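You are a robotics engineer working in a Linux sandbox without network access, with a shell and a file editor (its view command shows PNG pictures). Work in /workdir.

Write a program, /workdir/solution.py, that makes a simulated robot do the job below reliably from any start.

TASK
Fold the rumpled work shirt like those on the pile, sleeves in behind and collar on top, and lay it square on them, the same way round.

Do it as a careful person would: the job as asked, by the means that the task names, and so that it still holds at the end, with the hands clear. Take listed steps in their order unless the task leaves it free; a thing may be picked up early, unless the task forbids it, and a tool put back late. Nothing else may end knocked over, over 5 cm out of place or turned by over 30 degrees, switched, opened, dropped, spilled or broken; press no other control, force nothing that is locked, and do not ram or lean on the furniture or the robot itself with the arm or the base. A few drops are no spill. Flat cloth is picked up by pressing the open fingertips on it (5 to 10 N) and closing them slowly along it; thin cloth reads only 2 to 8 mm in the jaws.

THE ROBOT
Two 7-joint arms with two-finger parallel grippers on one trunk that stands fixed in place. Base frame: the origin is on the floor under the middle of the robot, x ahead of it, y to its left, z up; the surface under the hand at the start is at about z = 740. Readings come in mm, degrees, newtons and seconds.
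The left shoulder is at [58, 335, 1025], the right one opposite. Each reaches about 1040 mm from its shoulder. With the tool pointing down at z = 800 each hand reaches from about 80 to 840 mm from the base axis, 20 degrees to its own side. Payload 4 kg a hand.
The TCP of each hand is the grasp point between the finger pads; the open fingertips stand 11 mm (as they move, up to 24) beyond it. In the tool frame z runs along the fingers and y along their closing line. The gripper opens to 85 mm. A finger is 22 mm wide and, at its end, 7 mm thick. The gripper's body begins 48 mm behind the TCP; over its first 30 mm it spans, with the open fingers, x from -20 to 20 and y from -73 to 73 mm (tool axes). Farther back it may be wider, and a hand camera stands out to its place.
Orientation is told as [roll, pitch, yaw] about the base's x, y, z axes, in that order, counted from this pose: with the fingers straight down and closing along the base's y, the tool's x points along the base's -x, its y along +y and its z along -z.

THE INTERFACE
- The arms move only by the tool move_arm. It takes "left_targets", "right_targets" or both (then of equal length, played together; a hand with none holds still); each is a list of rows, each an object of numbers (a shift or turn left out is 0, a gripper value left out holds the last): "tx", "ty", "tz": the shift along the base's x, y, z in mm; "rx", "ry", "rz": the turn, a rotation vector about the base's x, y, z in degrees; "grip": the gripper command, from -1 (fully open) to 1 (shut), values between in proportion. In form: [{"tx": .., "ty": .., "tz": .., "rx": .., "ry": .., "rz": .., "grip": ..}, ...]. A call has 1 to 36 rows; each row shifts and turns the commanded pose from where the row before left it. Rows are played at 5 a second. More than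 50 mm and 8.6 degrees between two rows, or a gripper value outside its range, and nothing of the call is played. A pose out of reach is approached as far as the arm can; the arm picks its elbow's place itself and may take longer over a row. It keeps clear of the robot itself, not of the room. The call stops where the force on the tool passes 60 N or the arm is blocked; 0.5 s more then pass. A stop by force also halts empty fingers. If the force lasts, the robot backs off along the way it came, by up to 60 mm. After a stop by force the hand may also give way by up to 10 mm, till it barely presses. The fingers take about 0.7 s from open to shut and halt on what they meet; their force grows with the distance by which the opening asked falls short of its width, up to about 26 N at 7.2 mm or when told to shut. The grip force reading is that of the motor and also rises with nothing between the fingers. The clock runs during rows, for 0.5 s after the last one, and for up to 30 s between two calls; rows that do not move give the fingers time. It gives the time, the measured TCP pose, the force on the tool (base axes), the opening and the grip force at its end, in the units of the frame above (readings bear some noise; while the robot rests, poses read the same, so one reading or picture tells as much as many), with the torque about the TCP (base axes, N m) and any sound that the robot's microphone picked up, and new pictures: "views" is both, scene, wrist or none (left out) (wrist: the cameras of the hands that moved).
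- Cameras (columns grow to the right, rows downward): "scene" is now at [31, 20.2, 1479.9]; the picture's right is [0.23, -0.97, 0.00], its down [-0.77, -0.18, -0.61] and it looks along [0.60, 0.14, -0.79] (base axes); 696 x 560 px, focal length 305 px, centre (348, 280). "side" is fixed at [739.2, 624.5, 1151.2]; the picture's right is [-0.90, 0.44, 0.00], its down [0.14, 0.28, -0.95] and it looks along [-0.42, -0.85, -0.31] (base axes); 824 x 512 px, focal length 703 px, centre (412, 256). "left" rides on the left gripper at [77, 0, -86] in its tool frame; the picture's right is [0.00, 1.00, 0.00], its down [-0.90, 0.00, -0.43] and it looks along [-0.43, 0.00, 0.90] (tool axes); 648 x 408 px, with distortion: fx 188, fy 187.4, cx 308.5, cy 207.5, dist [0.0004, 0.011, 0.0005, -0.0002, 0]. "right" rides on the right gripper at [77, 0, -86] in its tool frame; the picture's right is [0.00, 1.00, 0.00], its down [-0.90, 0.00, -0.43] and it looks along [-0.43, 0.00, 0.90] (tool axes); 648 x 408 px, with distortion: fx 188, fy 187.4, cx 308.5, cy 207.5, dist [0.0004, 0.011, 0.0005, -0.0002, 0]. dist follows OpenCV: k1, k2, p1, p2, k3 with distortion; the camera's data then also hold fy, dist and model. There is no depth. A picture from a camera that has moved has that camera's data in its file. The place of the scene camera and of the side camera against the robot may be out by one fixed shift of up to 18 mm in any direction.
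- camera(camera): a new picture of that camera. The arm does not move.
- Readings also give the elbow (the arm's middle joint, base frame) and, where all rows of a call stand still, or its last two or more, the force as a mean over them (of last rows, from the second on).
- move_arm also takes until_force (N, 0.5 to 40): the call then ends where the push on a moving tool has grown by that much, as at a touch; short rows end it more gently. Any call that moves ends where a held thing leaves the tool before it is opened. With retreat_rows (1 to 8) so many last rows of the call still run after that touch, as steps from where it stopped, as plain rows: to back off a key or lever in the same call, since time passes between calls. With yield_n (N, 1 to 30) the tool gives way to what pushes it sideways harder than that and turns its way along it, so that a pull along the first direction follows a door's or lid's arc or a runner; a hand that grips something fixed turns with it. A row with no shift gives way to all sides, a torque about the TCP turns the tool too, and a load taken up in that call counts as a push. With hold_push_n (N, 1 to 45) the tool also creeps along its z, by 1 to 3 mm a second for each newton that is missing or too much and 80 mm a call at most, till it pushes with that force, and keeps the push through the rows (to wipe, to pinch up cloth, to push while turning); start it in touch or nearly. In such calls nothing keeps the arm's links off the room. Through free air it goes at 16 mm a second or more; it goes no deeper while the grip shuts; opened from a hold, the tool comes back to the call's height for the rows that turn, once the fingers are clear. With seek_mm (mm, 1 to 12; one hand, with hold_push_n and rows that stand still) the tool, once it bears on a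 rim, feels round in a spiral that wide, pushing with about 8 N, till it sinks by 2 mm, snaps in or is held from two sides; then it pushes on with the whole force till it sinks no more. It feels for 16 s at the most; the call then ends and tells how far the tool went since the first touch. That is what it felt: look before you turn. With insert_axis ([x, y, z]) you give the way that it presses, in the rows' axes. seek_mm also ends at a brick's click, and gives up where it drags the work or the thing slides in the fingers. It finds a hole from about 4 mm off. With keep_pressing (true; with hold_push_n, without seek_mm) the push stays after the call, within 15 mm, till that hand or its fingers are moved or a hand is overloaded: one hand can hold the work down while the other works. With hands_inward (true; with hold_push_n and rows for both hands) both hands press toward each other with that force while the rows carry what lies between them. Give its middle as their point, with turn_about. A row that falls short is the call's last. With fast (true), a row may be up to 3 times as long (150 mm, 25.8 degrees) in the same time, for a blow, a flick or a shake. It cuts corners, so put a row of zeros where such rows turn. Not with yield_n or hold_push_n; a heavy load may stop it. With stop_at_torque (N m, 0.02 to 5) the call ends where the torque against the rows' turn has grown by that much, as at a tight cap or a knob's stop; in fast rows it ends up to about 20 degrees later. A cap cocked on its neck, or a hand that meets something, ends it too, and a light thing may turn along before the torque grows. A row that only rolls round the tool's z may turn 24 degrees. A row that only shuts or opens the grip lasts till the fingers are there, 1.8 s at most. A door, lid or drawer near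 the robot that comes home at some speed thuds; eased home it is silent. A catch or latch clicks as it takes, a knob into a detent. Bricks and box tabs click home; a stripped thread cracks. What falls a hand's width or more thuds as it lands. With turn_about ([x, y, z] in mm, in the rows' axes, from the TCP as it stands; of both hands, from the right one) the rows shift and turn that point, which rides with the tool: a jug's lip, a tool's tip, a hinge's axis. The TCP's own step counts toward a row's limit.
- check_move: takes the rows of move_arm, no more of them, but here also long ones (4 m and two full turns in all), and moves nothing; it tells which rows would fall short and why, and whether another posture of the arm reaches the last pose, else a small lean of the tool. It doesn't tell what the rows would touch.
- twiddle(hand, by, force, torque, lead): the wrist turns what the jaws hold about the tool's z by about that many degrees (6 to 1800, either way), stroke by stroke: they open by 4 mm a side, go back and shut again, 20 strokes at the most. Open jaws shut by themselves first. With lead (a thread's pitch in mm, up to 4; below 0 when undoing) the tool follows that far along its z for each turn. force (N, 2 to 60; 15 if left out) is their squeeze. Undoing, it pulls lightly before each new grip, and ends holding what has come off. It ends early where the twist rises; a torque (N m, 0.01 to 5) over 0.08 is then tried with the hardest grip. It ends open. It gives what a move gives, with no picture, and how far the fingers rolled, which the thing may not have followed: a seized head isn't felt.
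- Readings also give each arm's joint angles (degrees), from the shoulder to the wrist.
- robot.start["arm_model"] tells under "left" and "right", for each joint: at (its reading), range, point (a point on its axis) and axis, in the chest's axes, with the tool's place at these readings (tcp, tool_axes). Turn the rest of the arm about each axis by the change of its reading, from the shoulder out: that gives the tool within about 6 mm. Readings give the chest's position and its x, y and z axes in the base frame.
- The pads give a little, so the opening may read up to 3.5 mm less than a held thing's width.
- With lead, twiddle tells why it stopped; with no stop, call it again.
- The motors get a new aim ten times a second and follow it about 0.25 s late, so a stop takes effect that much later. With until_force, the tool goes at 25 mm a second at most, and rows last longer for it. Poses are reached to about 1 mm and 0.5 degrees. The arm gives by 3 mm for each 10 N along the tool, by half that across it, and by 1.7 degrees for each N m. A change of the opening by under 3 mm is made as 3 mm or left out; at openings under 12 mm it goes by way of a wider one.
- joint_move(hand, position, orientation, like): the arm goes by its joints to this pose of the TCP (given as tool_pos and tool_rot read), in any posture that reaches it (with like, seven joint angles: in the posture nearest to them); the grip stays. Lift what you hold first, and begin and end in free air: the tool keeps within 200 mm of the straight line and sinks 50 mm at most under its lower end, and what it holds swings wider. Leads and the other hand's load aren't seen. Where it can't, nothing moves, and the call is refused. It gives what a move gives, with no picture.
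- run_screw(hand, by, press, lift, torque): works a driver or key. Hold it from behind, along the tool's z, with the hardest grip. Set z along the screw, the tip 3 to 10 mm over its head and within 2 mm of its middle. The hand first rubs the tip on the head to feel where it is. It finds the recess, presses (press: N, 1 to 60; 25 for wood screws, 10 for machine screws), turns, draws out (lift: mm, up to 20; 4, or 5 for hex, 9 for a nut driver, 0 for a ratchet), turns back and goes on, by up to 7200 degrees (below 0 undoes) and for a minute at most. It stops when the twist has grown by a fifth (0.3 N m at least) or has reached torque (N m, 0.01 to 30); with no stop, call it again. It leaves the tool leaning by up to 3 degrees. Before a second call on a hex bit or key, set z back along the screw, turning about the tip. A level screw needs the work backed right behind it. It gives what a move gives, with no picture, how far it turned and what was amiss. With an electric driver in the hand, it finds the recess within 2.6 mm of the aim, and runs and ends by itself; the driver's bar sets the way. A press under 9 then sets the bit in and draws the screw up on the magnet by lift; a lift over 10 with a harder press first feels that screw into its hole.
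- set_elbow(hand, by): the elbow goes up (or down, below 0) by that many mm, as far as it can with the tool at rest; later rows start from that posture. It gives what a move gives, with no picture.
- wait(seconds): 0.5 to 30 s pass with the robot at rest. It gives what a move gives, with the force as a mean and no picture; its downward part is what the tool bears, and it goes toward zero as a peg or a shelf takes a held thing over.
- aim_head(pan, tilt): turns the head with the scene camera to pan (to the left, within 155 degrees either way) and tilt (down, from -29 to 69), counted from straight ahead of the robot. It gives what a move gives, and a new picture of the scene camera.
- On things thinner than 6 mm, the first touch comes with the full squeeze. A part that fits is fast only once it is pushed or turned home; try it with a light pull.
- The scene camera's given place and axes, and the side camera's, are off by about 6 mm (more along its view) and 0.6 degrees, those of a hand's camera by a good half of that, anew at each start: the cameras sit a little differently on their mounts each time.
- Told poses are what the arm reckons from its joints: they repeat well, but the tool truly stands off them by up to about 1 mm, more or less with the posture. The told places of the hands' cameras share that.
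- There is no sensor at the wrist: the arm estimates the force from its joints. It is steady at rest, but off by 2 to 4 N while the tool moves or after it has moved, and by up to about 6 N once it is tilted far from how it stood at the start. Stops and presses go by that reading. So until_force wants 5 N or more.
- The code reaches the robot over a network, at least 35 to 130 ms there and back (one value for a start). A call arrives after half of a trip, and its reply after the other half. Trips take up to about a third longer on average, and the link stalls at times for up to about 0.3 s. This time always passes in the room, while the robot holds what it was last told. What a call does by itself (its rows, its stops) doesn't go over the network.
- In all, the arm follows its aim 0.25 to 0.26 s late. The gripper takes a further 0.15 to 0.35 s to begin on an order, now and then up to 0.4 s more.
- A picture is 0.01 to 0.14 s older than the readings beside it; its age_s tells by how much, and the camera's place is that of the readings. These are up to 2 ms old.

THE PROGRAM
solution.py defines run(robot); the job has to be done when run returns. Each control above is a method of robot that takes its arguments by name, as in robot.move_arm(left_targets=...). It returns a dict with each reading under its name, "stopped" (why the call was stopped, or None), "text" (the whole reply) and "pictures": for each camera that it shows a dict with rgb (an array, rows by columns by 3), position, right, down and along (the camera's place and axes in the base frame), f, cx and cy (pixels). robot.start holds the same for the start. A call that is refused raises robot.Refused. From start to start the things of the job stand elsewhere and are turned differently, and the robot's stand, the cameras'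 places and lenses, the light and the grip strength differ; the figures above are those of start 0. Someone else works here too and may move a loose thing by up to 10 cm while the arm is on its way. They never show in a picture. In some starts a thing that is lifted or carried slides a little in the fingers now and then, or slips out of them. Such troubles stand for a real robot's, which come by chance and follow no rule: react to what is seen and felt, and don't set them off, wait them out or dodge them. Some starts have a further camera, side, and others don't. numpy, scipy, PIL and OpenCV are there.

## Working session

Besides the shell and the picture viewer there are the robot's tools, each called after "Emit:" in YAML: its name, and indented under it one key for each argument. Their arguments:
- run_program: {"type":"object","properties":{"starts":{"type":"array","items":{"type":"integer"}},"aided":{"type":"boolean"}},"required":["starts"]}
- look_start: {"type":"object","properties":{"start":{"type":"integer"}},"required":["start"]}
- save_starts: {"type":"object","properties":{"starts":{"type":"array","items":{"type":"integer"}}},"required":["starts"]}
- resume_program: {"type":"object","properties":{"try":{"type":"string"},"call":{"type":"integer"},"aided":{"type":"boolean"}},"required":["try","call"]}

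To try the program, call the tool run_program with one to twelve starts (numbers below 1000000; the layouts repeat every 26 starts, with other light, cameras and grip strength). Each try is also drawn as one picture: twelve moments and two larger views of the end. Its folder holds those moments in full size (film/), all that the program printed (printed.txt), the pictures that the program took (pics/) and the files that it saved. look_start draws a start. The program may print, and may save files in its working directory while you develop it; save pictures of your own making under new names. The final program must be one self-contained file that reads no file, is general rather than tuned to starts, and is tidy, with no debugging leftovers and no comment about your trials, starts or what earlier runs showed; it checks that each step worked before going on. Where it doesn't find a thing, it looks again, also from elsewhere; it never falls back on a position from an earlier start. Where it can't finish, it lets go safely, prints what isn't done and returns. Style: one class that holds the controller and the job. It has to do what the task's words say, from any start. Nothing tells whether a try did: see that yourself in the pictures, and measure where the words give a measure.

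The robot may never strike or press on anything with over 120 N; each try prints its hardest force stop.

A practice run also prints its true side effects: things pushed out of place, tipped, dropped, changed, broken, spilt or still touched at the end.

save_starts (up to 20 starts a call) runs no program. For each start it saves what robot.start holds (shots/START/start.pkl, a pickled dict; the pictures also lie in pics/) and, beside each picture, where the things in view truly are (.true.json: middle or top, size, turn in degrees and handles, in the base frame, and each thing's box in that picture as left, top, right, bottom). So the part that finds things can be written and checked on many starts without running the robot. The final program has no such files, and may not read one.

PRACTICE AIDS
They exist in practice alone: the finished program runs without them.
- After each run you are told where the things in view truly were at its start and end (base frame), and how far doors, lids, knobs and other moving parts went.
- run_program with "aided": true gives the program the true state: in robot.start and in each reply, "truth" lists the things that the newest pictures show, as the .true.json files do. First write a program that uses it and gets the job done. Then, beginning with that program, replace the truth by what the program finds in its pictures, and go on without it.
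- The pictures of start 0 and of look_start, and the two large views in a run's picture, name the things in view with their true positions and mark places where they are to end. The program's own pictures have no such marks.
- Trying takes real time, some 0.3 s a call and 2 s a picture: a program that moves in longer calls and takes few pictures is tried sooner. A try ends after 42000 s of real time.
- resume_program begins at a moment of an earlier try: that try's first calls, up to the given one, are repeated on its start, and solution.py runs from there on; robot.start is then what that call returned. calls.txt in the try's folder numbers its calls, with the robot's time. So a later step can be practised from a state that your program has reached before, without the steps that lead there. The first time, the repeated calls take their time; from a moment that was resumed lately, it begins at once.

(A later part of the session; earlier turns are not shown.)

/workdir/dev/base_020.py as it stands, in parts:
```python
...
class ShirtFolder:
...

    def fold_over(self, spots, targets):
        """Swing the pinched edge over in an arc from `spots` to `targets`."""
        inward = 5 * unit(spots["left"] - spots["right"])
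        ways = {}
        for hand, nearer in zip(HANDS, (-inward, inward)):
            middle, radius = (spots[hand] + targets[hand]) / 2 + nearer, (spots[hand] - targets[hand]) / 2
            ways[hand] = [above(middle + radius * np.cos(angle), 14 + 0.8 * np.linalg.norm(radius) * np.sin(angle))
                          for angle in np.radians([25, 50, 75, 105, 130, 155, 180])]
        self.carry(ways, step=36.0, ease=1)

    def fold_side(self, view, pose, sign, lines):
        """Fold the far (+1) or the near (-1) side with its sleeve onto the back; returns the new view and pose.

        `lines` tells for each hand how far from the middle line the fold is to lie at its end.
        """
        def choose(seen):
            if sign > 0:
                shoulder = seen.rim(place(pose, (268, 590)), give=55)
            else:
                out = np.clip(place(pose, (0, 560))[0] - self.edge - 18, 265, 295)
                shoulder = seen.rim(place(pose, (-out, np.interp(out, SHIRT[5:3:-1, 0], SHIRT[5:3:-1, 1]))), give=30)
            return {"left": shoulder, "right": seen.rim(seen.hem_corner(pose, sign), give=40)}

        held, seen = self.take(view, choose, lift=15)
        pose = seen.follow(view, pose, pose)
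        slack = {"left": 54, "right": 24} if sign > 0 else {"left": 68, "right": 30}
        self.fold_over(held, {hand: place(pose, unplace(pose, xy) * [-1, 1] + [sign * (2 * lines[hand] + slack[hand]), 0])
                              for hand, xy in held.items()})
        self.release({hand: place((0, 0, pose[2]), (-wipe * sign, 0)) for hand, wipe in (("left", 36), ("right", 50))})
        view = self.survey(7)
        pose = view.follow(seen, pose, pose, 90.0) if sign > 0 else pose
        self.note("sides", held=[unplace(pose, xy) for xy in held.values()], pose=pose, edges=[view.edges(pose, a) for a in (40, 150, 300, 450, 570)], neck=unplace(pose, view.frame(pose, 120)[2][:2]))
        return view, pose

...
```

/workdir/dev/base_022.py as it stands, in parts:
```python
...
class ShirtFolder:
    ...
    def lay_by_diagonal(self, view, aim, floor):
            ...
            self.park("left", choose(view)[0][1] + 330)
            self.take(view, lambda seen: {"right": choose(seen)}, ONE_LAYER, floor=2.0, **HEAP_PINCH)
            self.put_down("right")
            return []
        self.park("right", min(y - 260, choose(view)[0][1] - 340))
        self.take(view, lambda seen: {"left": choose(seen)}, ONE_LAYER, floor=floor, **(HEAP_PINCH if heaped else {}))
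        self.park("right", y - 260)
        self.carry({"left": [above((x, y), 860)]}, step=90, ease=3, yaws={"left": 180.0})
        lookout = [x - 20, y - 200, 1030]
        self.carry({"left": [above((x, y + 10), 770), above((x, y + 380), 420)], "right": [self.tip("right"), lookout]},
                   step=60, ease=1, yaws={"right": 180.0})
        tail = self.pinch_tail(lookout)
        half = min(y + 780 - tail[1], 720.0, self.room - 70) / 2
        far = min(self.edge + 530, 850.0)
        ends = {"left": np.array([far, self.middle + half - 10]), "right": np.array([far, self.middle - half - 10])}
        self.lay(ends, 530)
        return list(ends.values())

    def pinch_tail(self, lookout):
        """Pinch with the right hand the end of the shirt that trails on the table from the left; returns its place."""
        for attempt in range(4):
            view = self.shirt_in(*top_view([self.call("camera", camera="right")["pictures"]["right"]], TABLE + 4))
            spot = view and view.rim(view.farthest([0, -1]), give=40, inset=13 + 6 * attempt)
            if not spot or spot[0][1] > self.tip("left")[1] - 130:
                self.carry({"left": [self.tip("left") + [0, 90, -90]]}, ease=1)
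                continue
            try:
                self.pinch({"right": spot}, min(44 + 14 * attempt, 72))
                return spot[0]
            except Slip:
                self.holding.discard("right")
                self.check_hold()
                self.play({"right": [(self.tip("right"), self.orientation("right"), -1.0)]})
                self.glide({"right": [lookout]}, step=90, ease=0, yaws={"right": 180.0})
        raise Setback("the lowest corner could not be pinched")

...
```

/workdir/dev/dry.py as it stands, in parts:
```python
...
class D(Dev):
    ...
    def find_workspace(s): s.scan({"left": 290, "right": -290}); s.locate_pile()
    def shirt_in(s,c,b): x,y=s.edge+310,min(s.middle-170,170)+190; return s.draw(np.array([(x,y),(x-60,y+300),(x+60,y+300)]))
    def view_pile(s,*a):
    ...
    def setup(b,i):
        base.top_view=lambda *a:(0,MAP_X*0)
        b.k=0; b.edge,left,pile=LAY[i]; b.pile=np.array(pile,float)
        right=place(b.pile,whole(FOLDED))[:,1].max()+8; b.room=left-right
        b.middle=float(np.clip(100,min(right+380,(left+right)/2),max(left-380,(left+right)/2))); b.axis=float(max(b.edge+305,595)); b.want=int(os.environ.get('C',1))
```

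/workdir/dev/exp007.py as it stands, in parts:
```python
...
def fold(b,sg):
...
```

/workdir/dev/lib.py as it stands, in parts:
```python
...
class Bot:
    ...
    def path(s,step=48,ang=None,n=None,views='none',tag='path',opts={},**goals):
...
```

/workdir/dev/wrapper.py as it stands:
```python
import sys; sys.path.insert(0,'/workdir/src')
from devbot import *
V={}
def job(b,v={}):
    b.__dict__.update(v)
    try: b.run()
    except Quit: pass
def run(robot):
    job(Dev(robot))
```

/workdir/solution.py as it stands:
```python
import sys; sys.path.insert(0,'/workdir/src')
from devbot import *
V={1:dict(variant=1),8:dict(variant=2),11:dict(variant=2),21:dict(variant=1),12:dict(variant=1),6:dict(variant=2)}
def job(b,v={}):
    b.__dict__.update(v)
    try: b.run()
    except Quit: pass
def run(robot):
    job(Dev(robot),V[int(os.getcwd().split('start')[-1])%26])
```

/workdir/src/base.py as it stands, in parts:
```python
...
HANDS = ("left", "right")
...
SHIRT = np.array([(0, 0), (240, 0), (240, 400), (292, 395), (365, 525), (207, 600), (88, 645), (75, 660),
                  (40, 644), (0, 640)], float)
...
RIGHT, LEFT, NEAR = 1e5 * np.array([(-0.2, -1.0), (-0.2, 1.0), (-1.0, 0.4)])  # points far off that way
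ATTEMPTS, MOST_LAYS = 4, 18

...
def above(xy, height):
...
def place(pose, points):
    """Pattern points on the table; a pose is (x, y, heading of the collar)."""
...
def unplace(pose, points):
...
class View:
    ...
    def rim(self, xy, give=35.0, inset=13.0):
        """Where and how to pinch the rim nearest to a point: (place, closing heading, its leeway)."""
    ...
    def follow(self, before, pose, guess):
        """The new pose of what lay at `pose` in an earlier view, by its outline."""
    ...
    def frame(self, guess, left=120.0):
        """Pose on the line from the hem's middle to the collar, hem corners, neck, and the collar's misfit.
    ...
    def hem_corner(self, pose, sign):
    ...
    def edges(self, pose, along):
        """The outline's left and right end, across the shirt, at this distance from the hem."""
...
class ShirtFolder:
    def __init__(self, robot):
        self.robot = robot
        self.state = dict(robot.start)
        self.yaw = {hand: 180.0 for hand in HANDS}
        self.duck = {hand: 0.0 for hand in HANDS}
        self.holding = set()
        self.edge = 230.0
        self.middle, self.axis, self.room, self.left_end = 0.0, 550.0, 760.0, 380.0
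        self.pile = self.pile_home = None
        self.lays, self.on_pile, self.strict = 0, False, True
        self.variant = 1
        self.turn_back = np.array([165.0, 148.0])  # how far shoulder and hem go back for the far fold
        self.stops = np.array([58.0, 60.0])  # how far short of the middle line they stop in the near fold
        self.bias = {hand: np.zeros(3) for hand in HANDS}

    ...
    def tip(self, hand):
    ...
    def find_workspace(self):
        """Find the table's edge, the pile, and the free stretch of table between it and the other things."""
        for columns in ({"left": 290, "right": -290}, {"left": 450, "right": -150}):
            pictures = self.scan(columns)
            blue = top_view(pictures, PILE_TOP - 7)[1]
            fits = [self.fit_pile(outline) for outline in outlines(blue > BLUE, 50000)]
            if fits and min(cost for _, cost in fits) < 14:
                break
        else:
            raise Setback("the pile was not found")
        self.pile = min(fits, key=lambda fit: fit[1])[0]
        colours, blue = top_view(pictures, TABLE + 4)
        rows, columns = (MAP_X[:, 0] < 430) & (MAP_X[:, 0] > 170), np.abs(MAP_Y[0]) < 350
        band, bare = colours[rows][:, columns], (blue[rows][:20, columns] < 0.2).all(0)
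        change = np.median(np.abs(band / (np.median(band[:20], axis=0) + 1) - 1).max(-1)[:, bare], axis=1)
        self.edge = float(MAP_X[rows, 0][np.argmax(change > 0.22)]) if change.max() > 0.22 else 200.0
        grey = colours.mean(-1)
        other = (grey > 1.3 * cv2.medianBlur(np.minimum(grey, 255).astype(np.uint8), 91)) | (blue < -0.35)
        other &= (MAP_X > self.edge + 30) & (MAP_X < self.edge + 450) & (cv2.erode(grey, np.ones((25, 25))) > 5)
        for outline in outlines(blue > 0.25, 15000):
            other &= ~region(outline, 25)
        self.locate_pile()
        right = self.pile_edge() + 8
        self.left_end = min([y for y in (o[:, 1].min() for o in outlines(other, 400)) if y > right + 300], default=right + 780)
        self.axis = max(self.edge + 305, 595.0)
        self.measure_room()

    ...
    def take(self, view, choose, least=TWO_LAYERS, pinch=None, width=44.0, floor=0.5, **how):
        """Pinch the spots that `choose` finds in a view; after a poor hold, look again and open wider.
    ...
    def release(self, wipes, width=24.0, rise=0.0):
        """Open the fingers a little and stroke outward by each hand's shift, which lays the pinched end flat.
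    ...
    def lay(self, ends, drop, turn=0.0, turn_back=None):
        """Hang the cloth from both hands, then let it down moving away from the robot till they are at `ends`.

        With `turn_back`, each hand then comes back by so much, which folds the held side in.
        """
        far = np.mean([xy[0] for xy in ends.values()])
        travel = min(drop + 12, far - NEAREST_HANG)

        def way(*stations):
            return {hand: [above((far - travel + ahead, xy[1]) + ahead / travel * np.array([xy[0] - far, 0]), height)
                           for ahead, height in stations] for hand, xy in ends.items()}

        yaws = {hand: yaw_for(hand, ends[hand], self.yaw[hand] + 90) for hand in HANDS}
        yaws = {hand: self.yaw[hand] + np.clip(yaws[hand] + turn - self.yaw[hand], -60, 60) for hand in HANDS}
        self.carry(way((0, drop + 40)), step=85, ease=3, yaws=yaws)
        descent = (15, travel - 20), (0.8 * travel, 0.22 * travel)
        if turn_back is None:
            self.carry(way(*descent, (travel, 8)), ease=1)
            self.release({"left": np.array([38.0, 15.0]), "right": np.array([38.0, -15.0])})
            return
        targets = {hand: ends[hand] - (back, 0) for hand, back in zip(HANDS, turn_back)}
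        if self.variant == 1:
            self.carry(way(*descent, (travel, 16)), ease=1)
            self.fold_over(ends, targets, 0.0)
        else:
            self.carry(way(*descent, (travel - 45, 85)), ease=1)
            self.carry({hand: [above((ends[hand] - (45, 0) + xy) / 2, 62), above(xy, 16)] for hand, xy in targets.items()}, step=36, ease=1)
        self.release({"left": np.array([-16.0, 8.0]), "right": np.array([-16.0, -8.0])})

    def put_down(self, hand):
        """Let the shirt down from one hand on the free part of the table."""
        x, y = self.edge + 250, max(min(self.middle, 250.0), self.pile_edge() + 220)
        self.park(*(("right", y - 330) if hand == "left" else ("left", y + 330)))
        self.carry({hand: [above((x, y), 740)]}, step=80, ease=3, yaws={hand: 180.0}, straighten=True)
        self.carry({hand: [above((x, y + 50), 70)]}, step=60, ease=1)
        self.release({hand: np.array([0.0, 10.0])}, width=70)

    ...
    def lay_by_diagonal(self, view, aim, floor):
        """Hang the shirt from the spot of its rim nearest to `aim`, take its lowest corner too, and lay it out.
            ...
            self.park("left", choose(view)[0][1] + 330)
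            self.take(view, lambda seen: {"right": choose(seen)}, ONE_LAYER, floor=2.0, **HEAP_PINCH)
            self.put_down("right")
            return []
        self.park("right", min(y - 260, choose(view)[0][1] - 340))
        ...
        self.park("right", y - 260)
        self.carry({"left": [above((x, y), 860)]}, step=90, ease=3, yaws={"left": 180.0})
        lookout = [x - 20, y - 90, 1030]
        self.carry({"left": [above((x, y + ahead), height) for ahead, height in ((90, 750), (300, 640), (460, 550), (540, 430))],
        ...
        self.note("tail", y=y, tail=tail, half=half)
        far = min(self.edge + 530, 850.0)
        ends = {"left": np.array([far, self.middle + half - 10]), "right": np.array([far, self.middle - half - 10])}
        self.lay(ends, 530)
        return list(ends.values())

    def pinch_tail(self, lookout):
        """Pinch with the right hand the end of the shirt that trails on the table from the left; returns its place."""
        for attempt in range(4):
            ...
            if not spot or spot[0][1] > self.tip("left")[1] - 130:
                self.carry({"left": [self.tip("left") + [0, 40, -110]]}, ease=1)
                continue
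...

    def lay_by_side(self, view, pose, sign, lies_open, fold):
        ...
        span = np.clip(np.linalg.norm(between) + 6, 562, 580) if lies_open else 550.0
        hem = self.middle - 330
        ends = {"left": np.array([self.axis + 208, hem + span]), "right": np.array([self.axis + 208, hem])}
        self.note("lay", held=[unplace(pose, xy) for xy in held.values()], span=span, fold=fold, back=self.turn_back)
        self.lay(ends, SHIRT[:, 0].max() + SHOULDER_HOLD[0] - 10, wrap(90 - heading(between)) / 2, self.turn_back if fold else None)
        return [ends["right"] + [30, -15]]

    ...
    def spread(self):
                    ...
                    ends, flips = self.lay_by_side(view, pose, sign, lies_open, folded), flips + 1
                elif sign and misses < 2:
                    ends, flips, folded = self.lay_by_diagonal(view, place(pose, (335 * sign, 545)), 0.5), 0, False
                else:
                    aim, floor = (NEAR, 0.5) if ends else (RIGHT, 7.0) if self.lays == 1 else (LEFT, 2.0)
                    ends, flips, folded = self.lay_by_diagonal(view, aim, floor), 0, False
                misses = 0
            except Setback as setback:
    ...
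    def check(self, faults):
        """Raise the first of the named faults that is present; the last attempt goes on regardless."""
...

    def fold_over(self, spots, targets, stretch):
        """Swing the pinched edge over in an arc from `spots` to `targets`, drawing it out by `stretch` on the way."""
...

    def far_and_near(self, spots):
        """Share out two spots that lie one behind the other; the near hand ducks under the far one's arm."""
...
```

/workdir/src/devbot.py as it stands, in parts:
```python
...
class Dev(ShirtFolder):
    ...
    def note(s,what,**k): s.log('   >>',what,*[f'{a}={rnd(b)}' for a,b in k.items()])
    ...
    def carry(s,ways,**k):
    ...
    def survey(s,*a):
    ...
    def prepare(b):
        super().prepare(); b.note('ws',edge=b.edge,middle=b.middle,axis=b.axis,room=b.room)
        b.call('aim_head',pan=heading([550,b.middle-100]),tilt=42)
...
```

View /workdir/view/h.png

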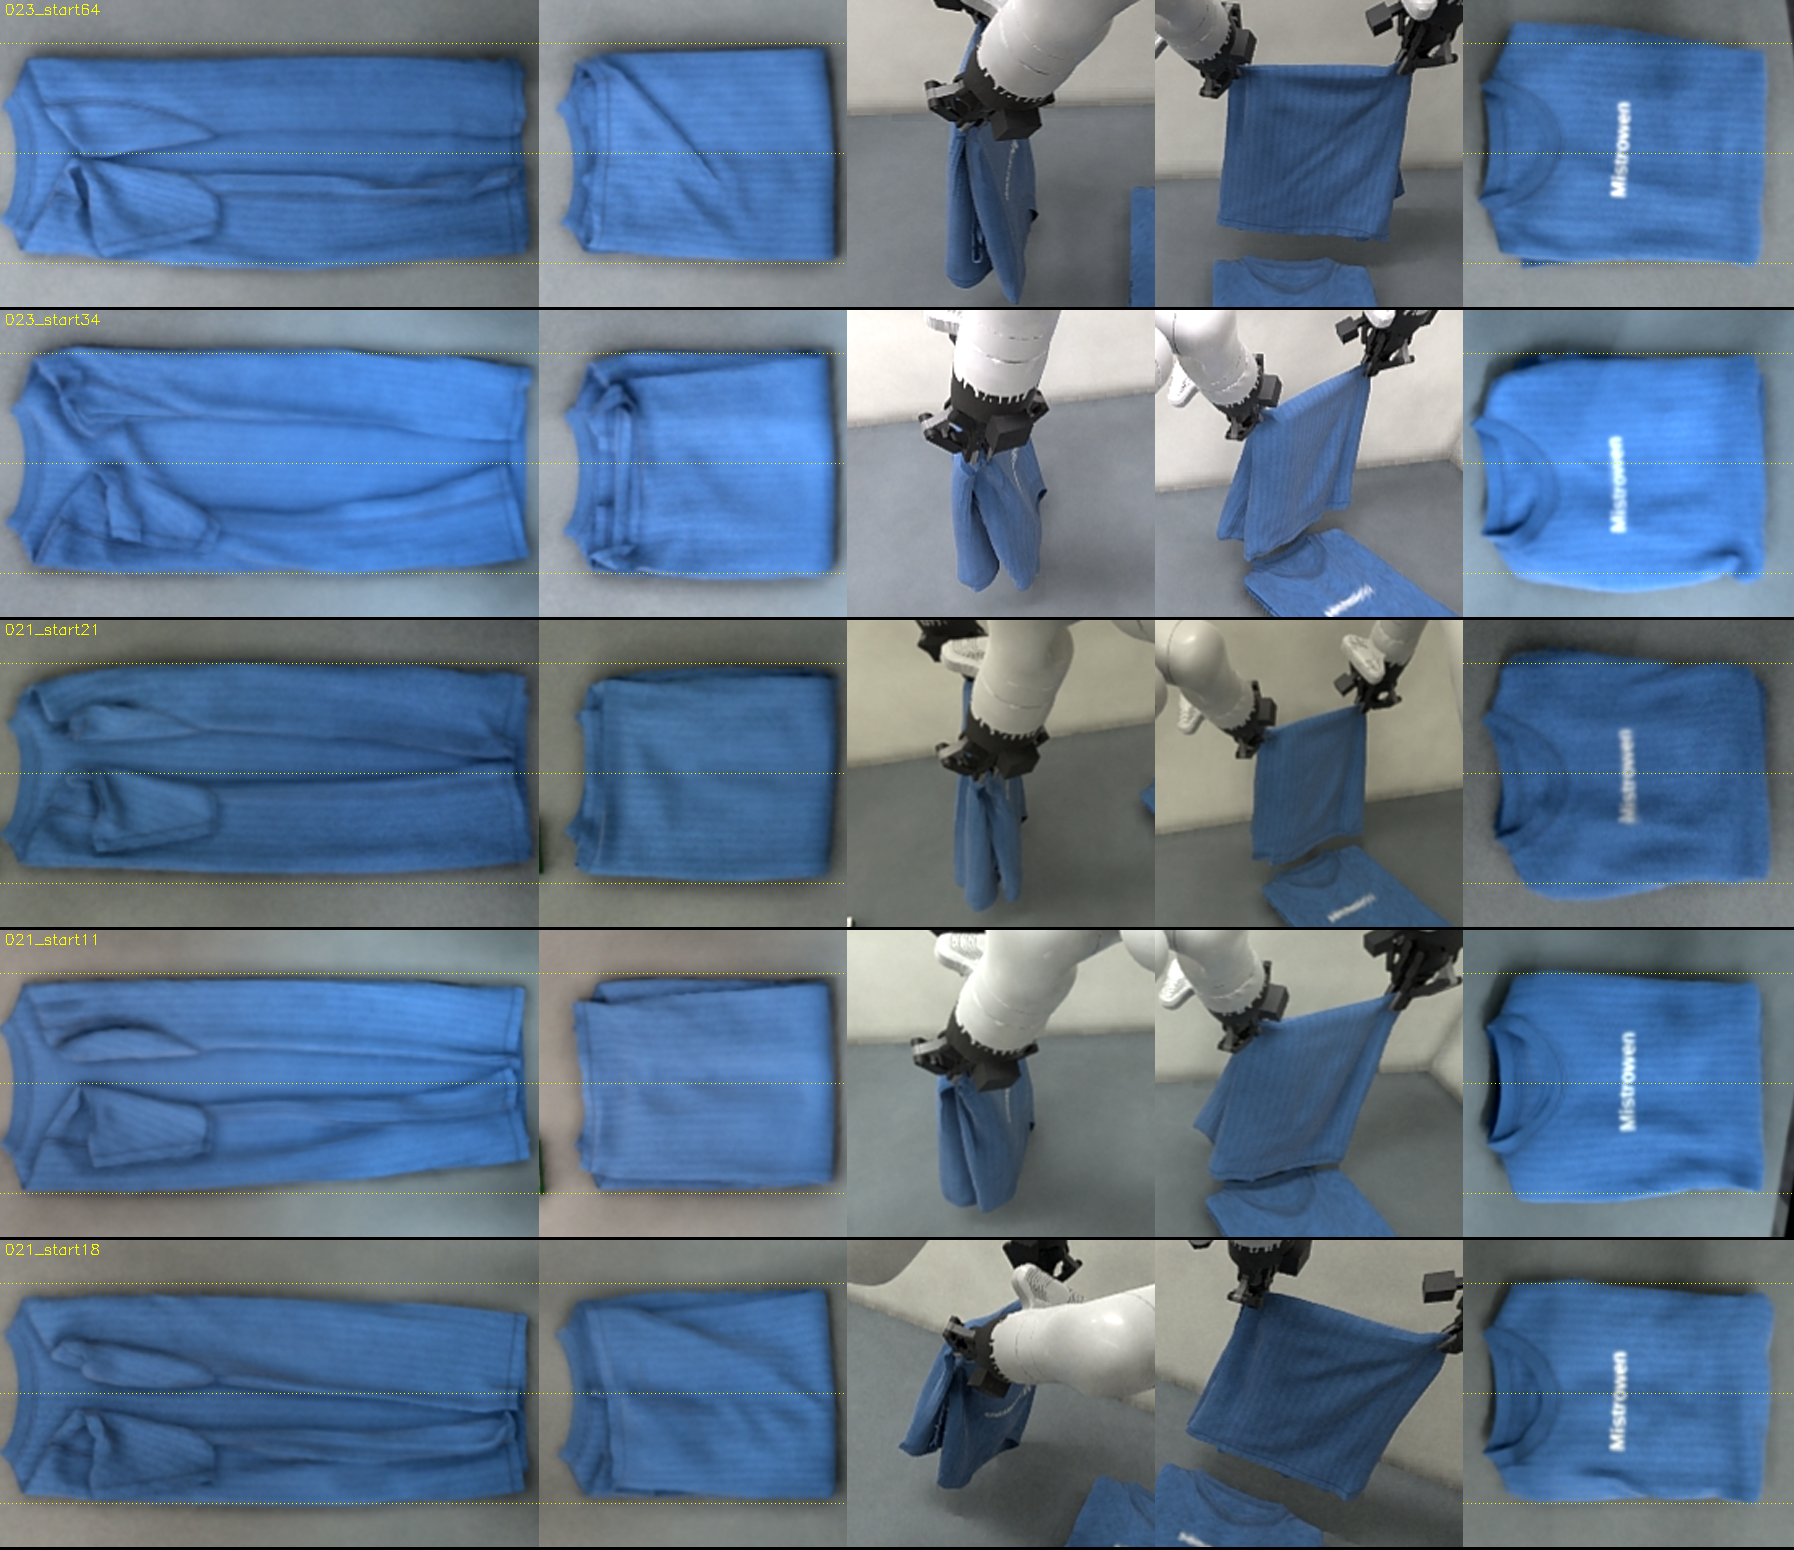

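```bash
cd /workdir && cat > dev/ed.py <<'E'
P='/workdir/src/base.py'; S=[open(P).read()]
def rep(a,b,n=1):
    assert S[0].count(a)==n,(a,S[0].count(a)); S[0]=S[0].replace(a,b)
def between(a,b,new):
    s=S[0]; i=s.index(a); j=s.index(b,i); S[0]=s[:i]+new+s[j:]
def save(): open(P,'w').write(S[0])
E
python - <<'E'
import sys; sys.path.insert(0,'dev')
from ed import *
rep("        self.variant = 1\n","")
rep("np.array([165.0, 148.0])","np.array([174.0, 160.0])")
rep("self.stops = np.array([58.0, 60.0])  # how far short of the middle line they stop in the near fold",
    "self.turn_over = np.array([310.0, 265.0])  # added to the place of each hold, where it lands in the near fold")
between("        descent = (15, travel - 20)","    def put_down",'''        self.carry(way((15, travel - 20), (0.8 * travel, 0.22 * travel), (travel, 8 if turn_back is None else 16)), ease=1)
        if turn_back is None:
            self.release({"left": np.array([38.0, 15.0]), "right": np.array([38.0, -15.0])})
        else:
            self.fold_over(ends, {hand: ends[hand] - (back, 0) for hand, back in zip(HANDS, turn_back)})
            self.release({"left": np.array([-16.0, 8.0]), "right": np.array([-16.0, -8.0])})

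''')
between("        lookout = [x - 20, y - 90, 1030]","        far = min(self.edge + 530",'''        lookout = [x - 20, y - 200, 1030]
        self.carry({"left": [above((x, y + 10), 770), above((x, y + 380), 420)], "right": [self.tip("right"), lookout]},
                   step=60, ease=1, yaws={"right": 180.0})
        tail = self.pinch_tail(lookout)
        half = min(y + 780 - tail[1], 720.0, self.room - 70) / 2
        self.note("tail", y=y, tail=tail, half=half)
''')
rep("[0, 40, -110]","[0, 90, -90]")
rep('''        hem = self.middle - 330
        ends = {"left": np.array([self.axis + 208, hem + span]), "right": np.array([self.axis + 208, hem])}
''','''        # Before the last fold, the whole of the near sleeve has to lie on the table.
        far, hem = max(self.edge + (562 if fold else 512), 803.0), self.middle - 330
        ends = {"left": np.array([far, hem + span]), "right": np.array([far, hem])}
''')
rep('''        return [ends["right"] + [30, -15]]''','''        return list(ends.values())''')
rep("        self.axis = max(self.edge + 305, 595.0)\n","")
rep("self.middle, self.axis, self.room, self.left_end = 0.0, 550.0, 760.0, 380.0","self.middle, self.room, self.left_end = 0.0, 760.0, 380.0")
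rep('''                elif sign and misses < 2:
                    ends, flips, folded = self.lay_by_diagonal(view, place(pose, (335 * sign, 545)), 0.5), 0, False
                else:
                    aim, floor = (NEAR, 0.5) if ends else (RIGHT, 7.0) if self.lays == 1 else (LEFT, 2.0)
                    ends, flips, folded = self.lay_by_diagonal(view, aim, floor), 0, False
''','''                else:
                    if flips and ends:
                        aim = ends[0] + (60, 100)  # the far shoulder, as the other hem corner then hangs lowest
                    elif sign and misses < 2:
                        aim = place(pose, (335 * sign, 545))
                    else:
                        aim = NEAR if ends else RIGHT if self.lays == 1 else LEFT
                    floor = 0.5 if ends else 7.0 if self.lays == 1 else 2.0
                    ends, flips, folded = self.lay_by_diagonal(view, aim, floor), 0, False
''')
between("    def fold_over(self","    def far_and_near",'''    def fold_over(self, spots, targets):
        """Swing the pinched shoulder and hem corner over in an arc from `spots` to `targets`."""
        ways = {}
        for hand, landing in zip(HANDS, (22, 14)):
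            middle, radius = (spots[hand] + targets[hand]) / 2, (spots[hand] - targets[hand]) / 2
            ways[hand] = [above(middle + radius * np.cos(angle), landing + 0.8 * np.linalg.norm(radius) * np.sin(angle))
                          for angle in np.radians([25, 50, 75, 105, 130, 155, 180])]
        self.carry(ways, step=38.0, ease=1)

    def fold_side(self, view, pose):
        """Fold the near side onto the back with its sleeve across it, making up in part for the far side's fold."""
        def choose(seen):
            out = np.clip(place(pose, (0, 545))[0] - self.edge - 18, 265, 338)
            return {"left": seen.rim(place(pose, (-out, np.interp(out, SHIRT[5:3:-1, 0], SHIRT[5:3:-1, 1]))), give=30),
                    "right": seen.rim(seen.hem_corner(pose, -1), give=40)}

        excess = np.clip(view.excess(pose, 1), -24, 24)
        held, seen = self.take(view, choose, lift=15)
        pose = seen.follow(view, pose, pose)
        spots = unplace(pose, list(held.values()))
        targets = np.column_stack([excess - self.turn_over - spots[:, 0], spots[:, 1] + (-2, 2)])
        self.fold_over(held, dict(zip(HANDS, place(pose, targets))))
        self.release({hand: place((0, 0, pose[2]), (wipe, 0)) for hand, wipe in (("left", 36), ("right", 46))})
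        view = self.survey(7)
        error = view.excess(pose, -1) + excess / 2
        self.turn_over -= np.clip(error, -25, 25)
        self.note("sides", held=spots, stops=targets[:, 0], pose=pose, error=error, edges=[view.edges(pose, a) for a in (40, 150, 300, 450, 570)], neck=unplace(pose, view.frame(pose)[2][:2]))
        widths = [np.ptp(view.edges(pose, along)) for along in range(300, 541, 40)]
        self.check({"the near side is not folded straight": np.abs(error).max() > 30,
                    "the sides are not folded straight": max(abs(np.mean(widths) - 272) / 26, np.ptp(widths) / 45) > 1})
        return view, pose

''')
rep("ATTEMPTS, MOST_LAYS = 4, 18","ATTEMPTS, MOST_LAYS = 4, 24")
save()
E
sed -i 's/,axis=b.axis//' src/devbot.py; sed -i 's/min(s.middle-170,170)+190/min(s.middle-170,170)+130/; s/b.axis=float(max(b.edge+305,595))/b.axis=float(max(b.edge+355,595))/' dev/dry.py; cp dev/wrapper.py solution.py
(timeout 550 python dev/mock2.py 1 6 3 > /tmp/m1.txt 2>&1 & timeout 550 python dev/mock2.py 20 22 18 > /tmp/m2.txt 2>&1; wait); cat /tmp/m1.txt /tmp/m2.txt | cut -c1-200; grep -h -E 'PRINT (Att|Spr|Not|The shirt)|sides' /tmp/mock_start{1,6,3,20,22,18}/log.txt | cut -c1-150; grep -E 'lay<lay_by_side|fold_over' /tmp/mock_start22/log.txt | cut -c1-150
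```

```text
== 1 t 260 middle 12
#74 [149.4|3] fold_hem<fold_and_stack(14) L[576, 244, 778] t13 j3,7:-13,18 R[776, 243, 778] t39 j3,7:13,-31  CLOSE 13 (13, 4, 2)
#75 [151.0|3] release<fold_hem(5) L[570, 272, 868] t12 j3,7:-19,25 R[782, 271, 868] t45 j3,7:13,-33  CLOSE 13 (0, 4, 2)
#76 [152.8|3] scan<survey(6) L[707, 222, 1075] t13 j3,7:-8,-13 R[707, -198, 1075] t13 j3,7:16,-8  CLOSE 36 (0, 4, 2)
== 6 t 260 middle -138
#93 [181.8|3] approach<pinch_layers(5) L[692, -139, 841] t27 j3,7:6,-35 R[490, -163, 846] t17 j3,7:-26,4  CLOSE 7 (3, 2, 4)
#95 [185.2|3] pinch_layers<take(4) L[740, -137, 748] t27 j3,7:5,-33 R[507, -138, 746] t17 j3,7:-5,35  CLOSE 19 (0, 2, 4)
#96 [186.6|3] pinch_layers<take(4) L[747, -121, 752] t39 j3,7:16,-46 R[501, -121, 750] t28 j3,7:-25,49  CLOSE 4 (2, 1, 2)
#97 [190.2|3] stack<fold_and_stack(15) L[746, -61, 1096] t31 j3,7:-9,-12 R[501, -61, 1096] t19 j3,7:30,-3  CLOSE 26 (0, 2, 4)
#99 [198.4|3] stack<fold_and_stack(15) L[409, -384, 799] t16 j3,7:3,-120 R[476, -621, 799] t0 j3,7:21,151  CLOSE j7 151
#100 [200.0|3] release<stack(5) L[375, -394, 889] t17 j3,7:3,-123 R[442, -631, 889] t0 j3,7:24,151  CLOSE j7 151
#101 [202.0|3] park<view_pile(7) L[439, 94, 1075] t0 j3,7:-7,-34 R[442, -631, 889] t0 j3,7:24,151  CLOSE j7 151
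== 3 t 266 middle 62
#78 [156.6|2] fold_hem<fold_and_stack(13) L[617, 244, 778] t17 j3,7:-9,22 R[817, 244, 778] t46 j3,7:3,-35  CLOSE 8 (12, 4, 2)
#79 [158.2|2] release<fold_hem(5) L[611, 272, 868] t16 j3,7:-14,28 R[822, 272, 868] t52 j3,7:3,-36  CLOSE 8 (0, 4, 2)
#98 [191.0|3] pinch_layers<take(4) L[839, 29, 752] t35 j3,7:9,-31 R[593, 29, 751] t33 j3,7:-29,14  CLOSE 33 (2, 2, 4)
== 20 t 265 middle -88
#75 [151.8|3] fold_hem<fold_and_stack(15) L[572, 144, 778] t15 j3,7:-18,0 R[772, 144, 778] t26 j3,7:12,-29  CLOSE 40 (14, 4, 2)
#76 [153.4|3] release<fold_hem(5) L[566, 172, 868] t13 j3,7:-26,8 R[778, 172, 868] t32 j3,7:12,-30  CLOSE 34 (4, 4, 2)
#77 [155.2|3] scan<survey(6) L[705, 122, 1075] t13 j3,7:-14,-23 R[705, -298, 1075] t13 j3,7:14,1  CLOSE 38 (0, 4, 2)
#95 [187.4|3] approach<pinch_layers(6) L[738, -88, 840] t28 j3,7:8,-29 R[530, -116, 845] t21 j3,7:-11,15  CLOSE 20 (5, 2, 4)
#96 [188.8|3] pinch_layers<take(4) L[788, -87, 748] t28 j3,7:7,-26 R[555, -88, 747] t21 j3,7:-11,15  CLOSE 28 (0, 2, 4)
#97 [190.2|3] pinch_layers<take(4) L[795, -71, 752] t39 j3,7:19,-40 R[549, -71, 751] t30 j3,7:-32,27  CLOSE 13 (2, 2, 4)
#98 [193.8|3] stack<fold_and_stack(15) L[794, -11, 1096] t34 j3,7:-7,-6 R[549, -11, 1097] t30 j3,7:14,-8  CLOSE 29 (0, 2, 4)
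== 22 t 269 middle -38
#79 [159.4|2] fold_hem<fold_and_stack(14) L[621, 194, 778] t18 j3,7:-14,10 R[820, 194, 778] t40 j3,7:1,-33  CLOSE 14 (13, 4, 2)
#80 [161.0|2] release<fold_hem(5) L[615, 222, 868] t17 j3,7:-21,17 R[826, 222, 868] t46 j3,7:1,-35  CLOSE 14 (0, 4, 2)
#81 [162.8|2] scan<survey(6) L[732, 172, 1075] t18 j3,7:-9,-18 R[732, -248, 1075] t18 j3,7:0,-8  CLOSE 37 (0, 4, 2)
#97 [191.8|3] approach<pinch_layers(6) L[783, -38, 839] t30 j3,7:-4,-30 R[572, -68, 843] t24 j3,7:-11,9  CLOSE 26 (5, 2, 4)
#98 [193.2|3] pinch_layers<take(4) L[836, -37, 749] t30 j3,7:-5,-26 R[603, -38, 748] t24 j3,7:-10,9  CLOSE 31 (0, 2, 4)
#99 [194.6|3] pinch_layers<take(4) L[843, -20, 753] t40 j3,7:7,-41 R[597, -21, 751] t32 j3,7:-31,21  CLOSE 9 (2, 2, 4)
#100 [198.2|3] stack<fold_and_stack(15) L[842, 39, 1096] t38 j3,7:-20,-6 R[597, 39, 1097] t41 j3,7:9,-9  CLOSE 24 (0, 2, 4)
== 18 t 222 middle 470
#75 [151.8|2] fold_hem<fold_and_stack(9) L[779, -142, 810] t28 j3,7:-4,-35 R[579, -142, 810] t16 j3,7:-5,5  CLOSE 31 (8, 2, 4)
#76 [155.0|2] fold_hem<fold_and_stack(13) L[777, 401, 778] t2 j3,7:-5,4 R[577, 400, 778] t40 j3,7:1,-24  CLOSE 36 (0, 2, 4)
   >> sides held=[[-327.5, 526.8], [-228.8, 8.5]] stops=[25.2, -36.9] pose=[674.0, -320.0, 89.8] error=[10.2, -7.0] edges=[[-116.1, 123.9], [-124.5, 1
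PRINT The shirt lies folded on the pile.
   >> sides held=[[-327.4, 528.9], [-228.8, 8.6]] stops=[25.2, -36.8] pose=[622.0, -470.0, 89.8] error=[10.1, -7.0] edges=[[-116.1, 123.9], [-124.4, 1
PRINT The shirt lies folded on the pile.
   >> sides held=[[-327.4, 528.9], [-228.8, 8.6]] stops=[25.2, -36.8] pose=[714.0, -270.0, 89.8] error=[10.1, -7.0] edges=[[-116.1, 123.9], [-124.4, 1
PRINT The shirt lies folded on the pile.
   >> sides held=[[-327.5, 526.8], [-228.8, 8.5]] stops=[25.2, -36.9] pose=[670.0, -420.0, 89.8] error=[10.2, -7.0] edges=[[-116.1, 123.9], [-124.5, 1
PRINT The shirt lies folded on the pile.
   >> sides held=[[-327.4, 528.9], [-228.8, 8.6]] stops=[25.2, -36.8] pose=[718.0, -370.0, 89.8] error=[10.1, -7.0] edges=[[-116.1, 123.9], [-124.4, 1
PRINT The shirt lies folded on the pile.
   >> sides held=[[-327.5, 526.8], [-228.8, 8.5]] stops=[25.2, -36.9] pose=[674.0, 138.0, 89.8] error=[10.2, -7.0] edges=[[-116.1, 123.9], [-124.5, 12
PRINT The shirt lies folded on the pile.
#51 [103.8|2] lay<lay_by_side(14) L[249, 182, 1397] w4 t37 F0 j3,7:3,1 R[248, -368, 1396] w4 t41 F0 j3,7:0,0 
#52 [108.6|2] lay<lay_by_side(21) L[877, 182, 747] w4 t21 F0 j3,7:26,44 R[877, -368, 747] w4 t19 F0 j3,7:17,9 
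#61 [124.0|2] lay<lay_by_side(11) L[299, 194, 1397] w4 t36 F0 j3,7:2,-55 R[299, -368, 1397] w4 t37 F0 j3,7:5,-48 
#62 [128.8|2] lay<lay_by_side(21) L[928, 194, 756] w4 t30 F0 j3,7:14,-27 R[928, -368, 755] w4 t28 F0 j3,7:20,-36 
#63 [131.0|2] fold_over<lay(8) L[754, 194, 762] w4 t0 F0 j3,7:15,-30 R[768, -368, 754] w4 t0 F0 j3,7:21,-37 
#72 [147.0|2] fold_over<fold_side(15) L[744, 157, 762] w4 t0 F0 j3,7:5,-51 R[681, -360, 754] w4 t0 F0 j3,7:5,-39 
```

```bash
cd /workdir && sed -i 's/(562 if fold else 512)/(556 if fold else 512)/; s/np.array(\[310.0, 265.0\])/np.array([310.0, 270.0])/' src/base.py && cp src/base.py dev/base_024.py
```

```text
(no output)
```

Emit:
run_program:
  starts: [79,60,73,44,72,90]
  aided: true

```text
start 79: the program ran to its end; ended at 329 s after 138 calls; force stops 0; side effects: none; picture: runs/024_start79/film.png
truly, at the start (base frame, mm): rumpled work shirt middle [549.0, 19.0, 785.0], its own corners (two of the hem, then the upper outer ends) [[551.0, 31.0, 795.0], [464.0, 8.0, 741.0], [527.0, 34.0, 741.0], [551.0, -106.0, 741.0]], the middle of its top edge [545.0, -19.0, 744.0], 13% lying open; boxed cell middle [568.0, 405.0, 750.0], turned 5.0 degrees
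truly, at the end (base frame, mm): rumpled work shirt middle [673.0, -662.0, 792.0], its own corners (two of the hem, then the upper outer ends) [[781.0, -561.0, 791.0], [834.0, -752.0, 786.0], [802.0, -734.0, 793.0], [751.0, -563.0, 803.0]], the middle of its top edge [854.0, -640.0, 781.0], 30% lying open; boxed cell middle [568.0, 405.0, 750.0], turned 5.0 degrees; brown accessory box lid flap middle [533.0, 528.0, 741.0], turned to 0.0 degrees (shut 90.0, open 0.0)
truly, parts that move: brown accessory box lid flap turns from 90 (shut) to 0 (open) degrees: 0 at the start, 0 to 0 on the way, 0 at the end; brown accessory box left lid wing turns from 90 (shut) to 0 (open) degrees: 0 at the start, 0 to 0 on the way, 0 at the end; brown accessory box lid turns from 90 (shut) to 0 (open) degrees: 0 at the start, 0 to 0 on the way, 0 at the end; brown accessory box left back ear turns from 90 (shut) to 0 (open) degrees: 0 at the start, 0 to 0 on the way, 0 at the end; brown accessory box right lid wing turns from 90 (shut) to 0 (open) degrees: 0 at the start, 0 to 0 on the way, 0 at the end

start 60: the program ran to its end; ended at 309 s after 123 calls; force stops 0; side effects: none; picture: runs/024_start60/film.png
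truly, at the start (base frame, mm): rumpled work shirt middle [490.0, -54.0, 785.0], its own corners (two of the hem, then the upper outer ends) [[494.0, -43.0, 795.0], [404.0, -45.0, 741.0], [471.0, -35.0, 741.0], [463.0, -176.0, 741.0]], the middle of its top edge [477.0, -90.0, 744.0], 13% lying open
truly, at the end (base frame, mm): rumpled work shirt middle [520.0, -712.0, 792.0], its own corners (two of the hem, then the upper outer ends) [[609.0, -628.0, 798.0], [686.0, -758.0, 787.0], [632.0, -698.0, 794.0], [569.0, -631.0, 795.0]], the middle of its top edge [695.0, -651.0, 781.0], 30% lying open; boxed cell middle [468.0, 405.0, 750.0], turned 5.0 degrees; brown accessory box lid flap middle [433.0, 528.0, 741.0], turned to 0.0 degrees (shut 90.0, open 0.0)
truly, parts that move: brown accessory box lid flap turns from 90 (shut) to 0 (open) degrees: 0 at the start, 0 to 0 on the way, 0 at the end; brown accessory box left lid wing turns from 90 (shut) to 0 (open) degrees: 0 at the start, 0 to 0 on the way, 0 at the end; brown accessory box lid turns from 90 (shut) to 0 (open) degrees: 0 at the start, 0 to 0 on the way, 0 at the end; brown accessory box left back ear turns from 90 (shut) to 0 (open) degrees: 0 at the start, 0 to 0 on the way, 0 at the end; brown accessory box right lid wing turns from 90 (shut) to 0 (open) degrees: 0 at the start, 0 to 0 on the way, 0 at the end

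start 73: the program ran to its end; ended at 336 s after 144 calls; force stops 0; side effects: ws shirt is still touched; picture: runs/024_start73/film.png
truly, at the start (base frame, mm): rumpled work shirt middle [516.0, -131.0, 785.0], its own corners (two of the hem, then the upper outer ends) [[520.0, -120.0, 795.0], [429.0, -126.0, 741.0], [496.0, -113.0, 741.0], [494.0, -254.0, 741.0]], the middle of its top edge [504.0, -168.0, 744.0], 13% lying open; boxed cell middle [518.0, 355.0, 750.0], turned 5.0 degrees; folded work shirt middle [626.0, -584.0, 769.0], turned -75.0 degrees
truly, at the end (base frame, mm): rumpled work shirt middle [496.0, -191.0, 1237.0], its own corners (two of the hem, then the upper outer ends) [[574.0, -212.0, 859.0], [582.0, -197.0, 1032.0], [471.0, -255.0, 1521.0], [388.0, -157.0, 1039.0]], the middle of its top edge [479.0, -136.0, 1393.0], 9% lying open; folded work shirt middle [626.0, -584.0, 769.0], turned -75.0 degrees; folded work shirt middle [630.0, -588.0, 749.0], turned -78.0 degrees
truly, parts that move: brown accessory box lid flap turns from 90 (shut) to 0 (open) degrees: 0 at the start, 0 to 0 on the way, 0 at the end; brown accessory box left lid wing turns from 90 (shut) to 0 (open) degrees: 0 at the start, 0 to 0 on the way, 0 at the end; brown accessory box lid turns from 90 (shut) to 0 (open) degrees: 0 at the start, 0 to 0 on the way, 0 at the end; brown accessory box left back ear turns from 90 (shut) to 0 (open) degrees: 0 at the start, 0 to 0 on the way, 0 at the end; brown accessory box right lid wing turns from 90 (shut) to 0 (open) degrees: 0 at the start, 0 to 0 on the way, 0 at the end

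start 44: the program ran to its end; ended at 366 s after 153 calls; force stops 0; side effects: ws shirt is still touched; picture: runs/024_start44/film.png
truly, at the start (base frame, mm): rumpled work shirt middle [541.0, 495.0, 785.0], its own corners (two of the hem, then the upper outer ends) [[542.0, 507.0, 795.0], [456.0, 482.0, 741.0], [518.0, 510.0, 741.0], [545.0, 370.0, 741.0]], the middle of its top edge [538.0, 457.0, 744.0], 13% lying open; folded work shirt middle [604.0, -51.0, 769.0], turned -90.0 degrees; folded work shirt middle [610.0, -60.0, 749.0], turned -93.0 degrees
truly, at the end (base frame, mm): rumpled work shirt middle [529.0, 398.0, 817.0], its own corners (two of the hem, then the upper outer ends) [[540.0, 557.0, 747.0], [542.0, 550.0, 1167.0], [478.0, 407.0, 741.0], [559.0, 196.0, 741.0]], the middle of its top edge [579.0, 136.0, 768.0], 23% lying open; folded work shirt middle [605.0, -59.0, 769.0], turned -89.0 degrees; folded work shirt middle [610.0, -60.0, 749.0], turned -93.0 degrees
truly, parts that move: brown accessory box left lid wing turns from 90 (shut) to 0 (open) degrees: 0 at the start, 0 to 0 on the way, 0 at the end; brown accessory box lid flap turns from 90 (shut) to 0 (open) degrees: 0 at the start, 0 to 0 on the way, 0 at the end; brown accessory box lid turns from 90 (shut) to 0 (open) degrees: 0 at the start, 0 to 0 on the way, 0 at the end

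start 72: the program ran to its end; ended at 389 s after 159 calls; force stops 0; side effects: ws shirt is still touched; picture: runs/024_start72/film.png
truly, at the start (base frame, mm): rumpled work shirt middle [569.0, -90.0, 785.0], its own corners (two of the hem, then the upper outer ends) [[571.0, -79.0, 795.0], [484.0, -100.0, 741.0], [547.0, -75.0, 741.0], [568.0, -216.0, 741.0]], the middle of its top edge [565.0, -128.0, 744.0], 13% lying open; boxed cell middle [568.0, 305.0, 750.0], turned 5.0 degrees
truly, at the end (base frame, mm): rumpled work shirt middle [670.0, -95.0, 749.0], its own corners (two of the hem, then the upper outer ends) [[713.0, -443.0, 765.0], [608.0, -457.0, 767.0], [644.0, 60.0, 767.0], [731.0, 126.0, 750.0]], the middle of its top edge [652.0, 204.0, 742.0], 47% lying open; folded work shirt middle [615.0, -733.0, 769.0], turned -95.0 degrees; folded work shirt middle [619.0, -747.0, 749.0], turned -98.0 degrees
truly, parts that move: brown accessory box lid flap turns from 90 (shut) to 0 (open) degrees: 0 at the start, 0 to 0 on the way, 0 at the end; brown accessory box right lid wing turns from 90 (shut) to 0 (open) degrees: 0 at the start, 0 to 0 on the way, 0 at the end; brown accessory box lid turns from 90 (shut) to 0 (open) degrees: 0 at the start, 0 to 0 on the way, 0 at the end; brown accessory box left lid wing turns from 90 (shut) to 0 (open) degrees: 0 at the start, 0 to 0 on the way, 0 at the end; brown accessory box left back ear turns from 90 (shut) to 0 (open) degrees: 0 at the start, 0 to 0 on the way, 0 at the end

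start 90: the program ran to its end; ended at 418 s after 179 calls; force stops 0; side effects: ws shirt is still touched; picture: runs/024_start90/film.png
truly, at the start (base frame, mm): rumpled work shirt middle [556.0, -23.0, 785.0], its own corners (two of the hem, then the upper outer ends) [[554.0, -11.0, 795.0], [478.0, -61.0, 741.0], [530.0, -16.0, 741.0], [597.0, -141.0, 741.0]], the middle of its top edge [564.0, -61.0, 744.0], 13% lying open
truly, at the end (base frame, mm): rumpled work shirt middle [302.0, 49.0, 1224.0], its own corners (two of the hem, then the upper outer ends) [[324.0, -326.0, 1213.0], [269.0, -286.0, 1310.0], [325.0, 229.0, 1152.0], [344.0, 102.0, 957.0]], the middle of its top edge [297.0, 367.0, 1220.0], 17% lying open
truly, parts that move: brown accessory box left lid wing turns from 90 (shut) to 0 (open) degrees: 0 at the start, 0 to 0 on the way, 0 at the end; brown accessory box lid flap turns from 90 (shut) to 0 (open) degrees: 0 at the start, 0 to 0 on the way, 0 at the end; brown accessory box lid turns from 90 (shut) to 0 (open) degrees: 0 at the start, 0 to 0 on the way, 0 at the end; brown accessory box left back ear turns from 90 (shut) to 0 (open) degrees: 0 at the start, 0 to 0 on the way, 0 at the end; brown accessory box back wall turns from 90 (shut) to 0 (open) degrees: -0 at the start, -0 to -0 on the way, -0 at the end; brown accessory box right lid wing turns from 90 (shut) to 0 (open) degrees: 0 at the start, 0 to 0 on the way, 0 at the end; brown accessory box right back ear turns from 90 (shut) to 0 (open) degrees: 0 at the start, 0 to 0 on the way, 0 at the end
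```

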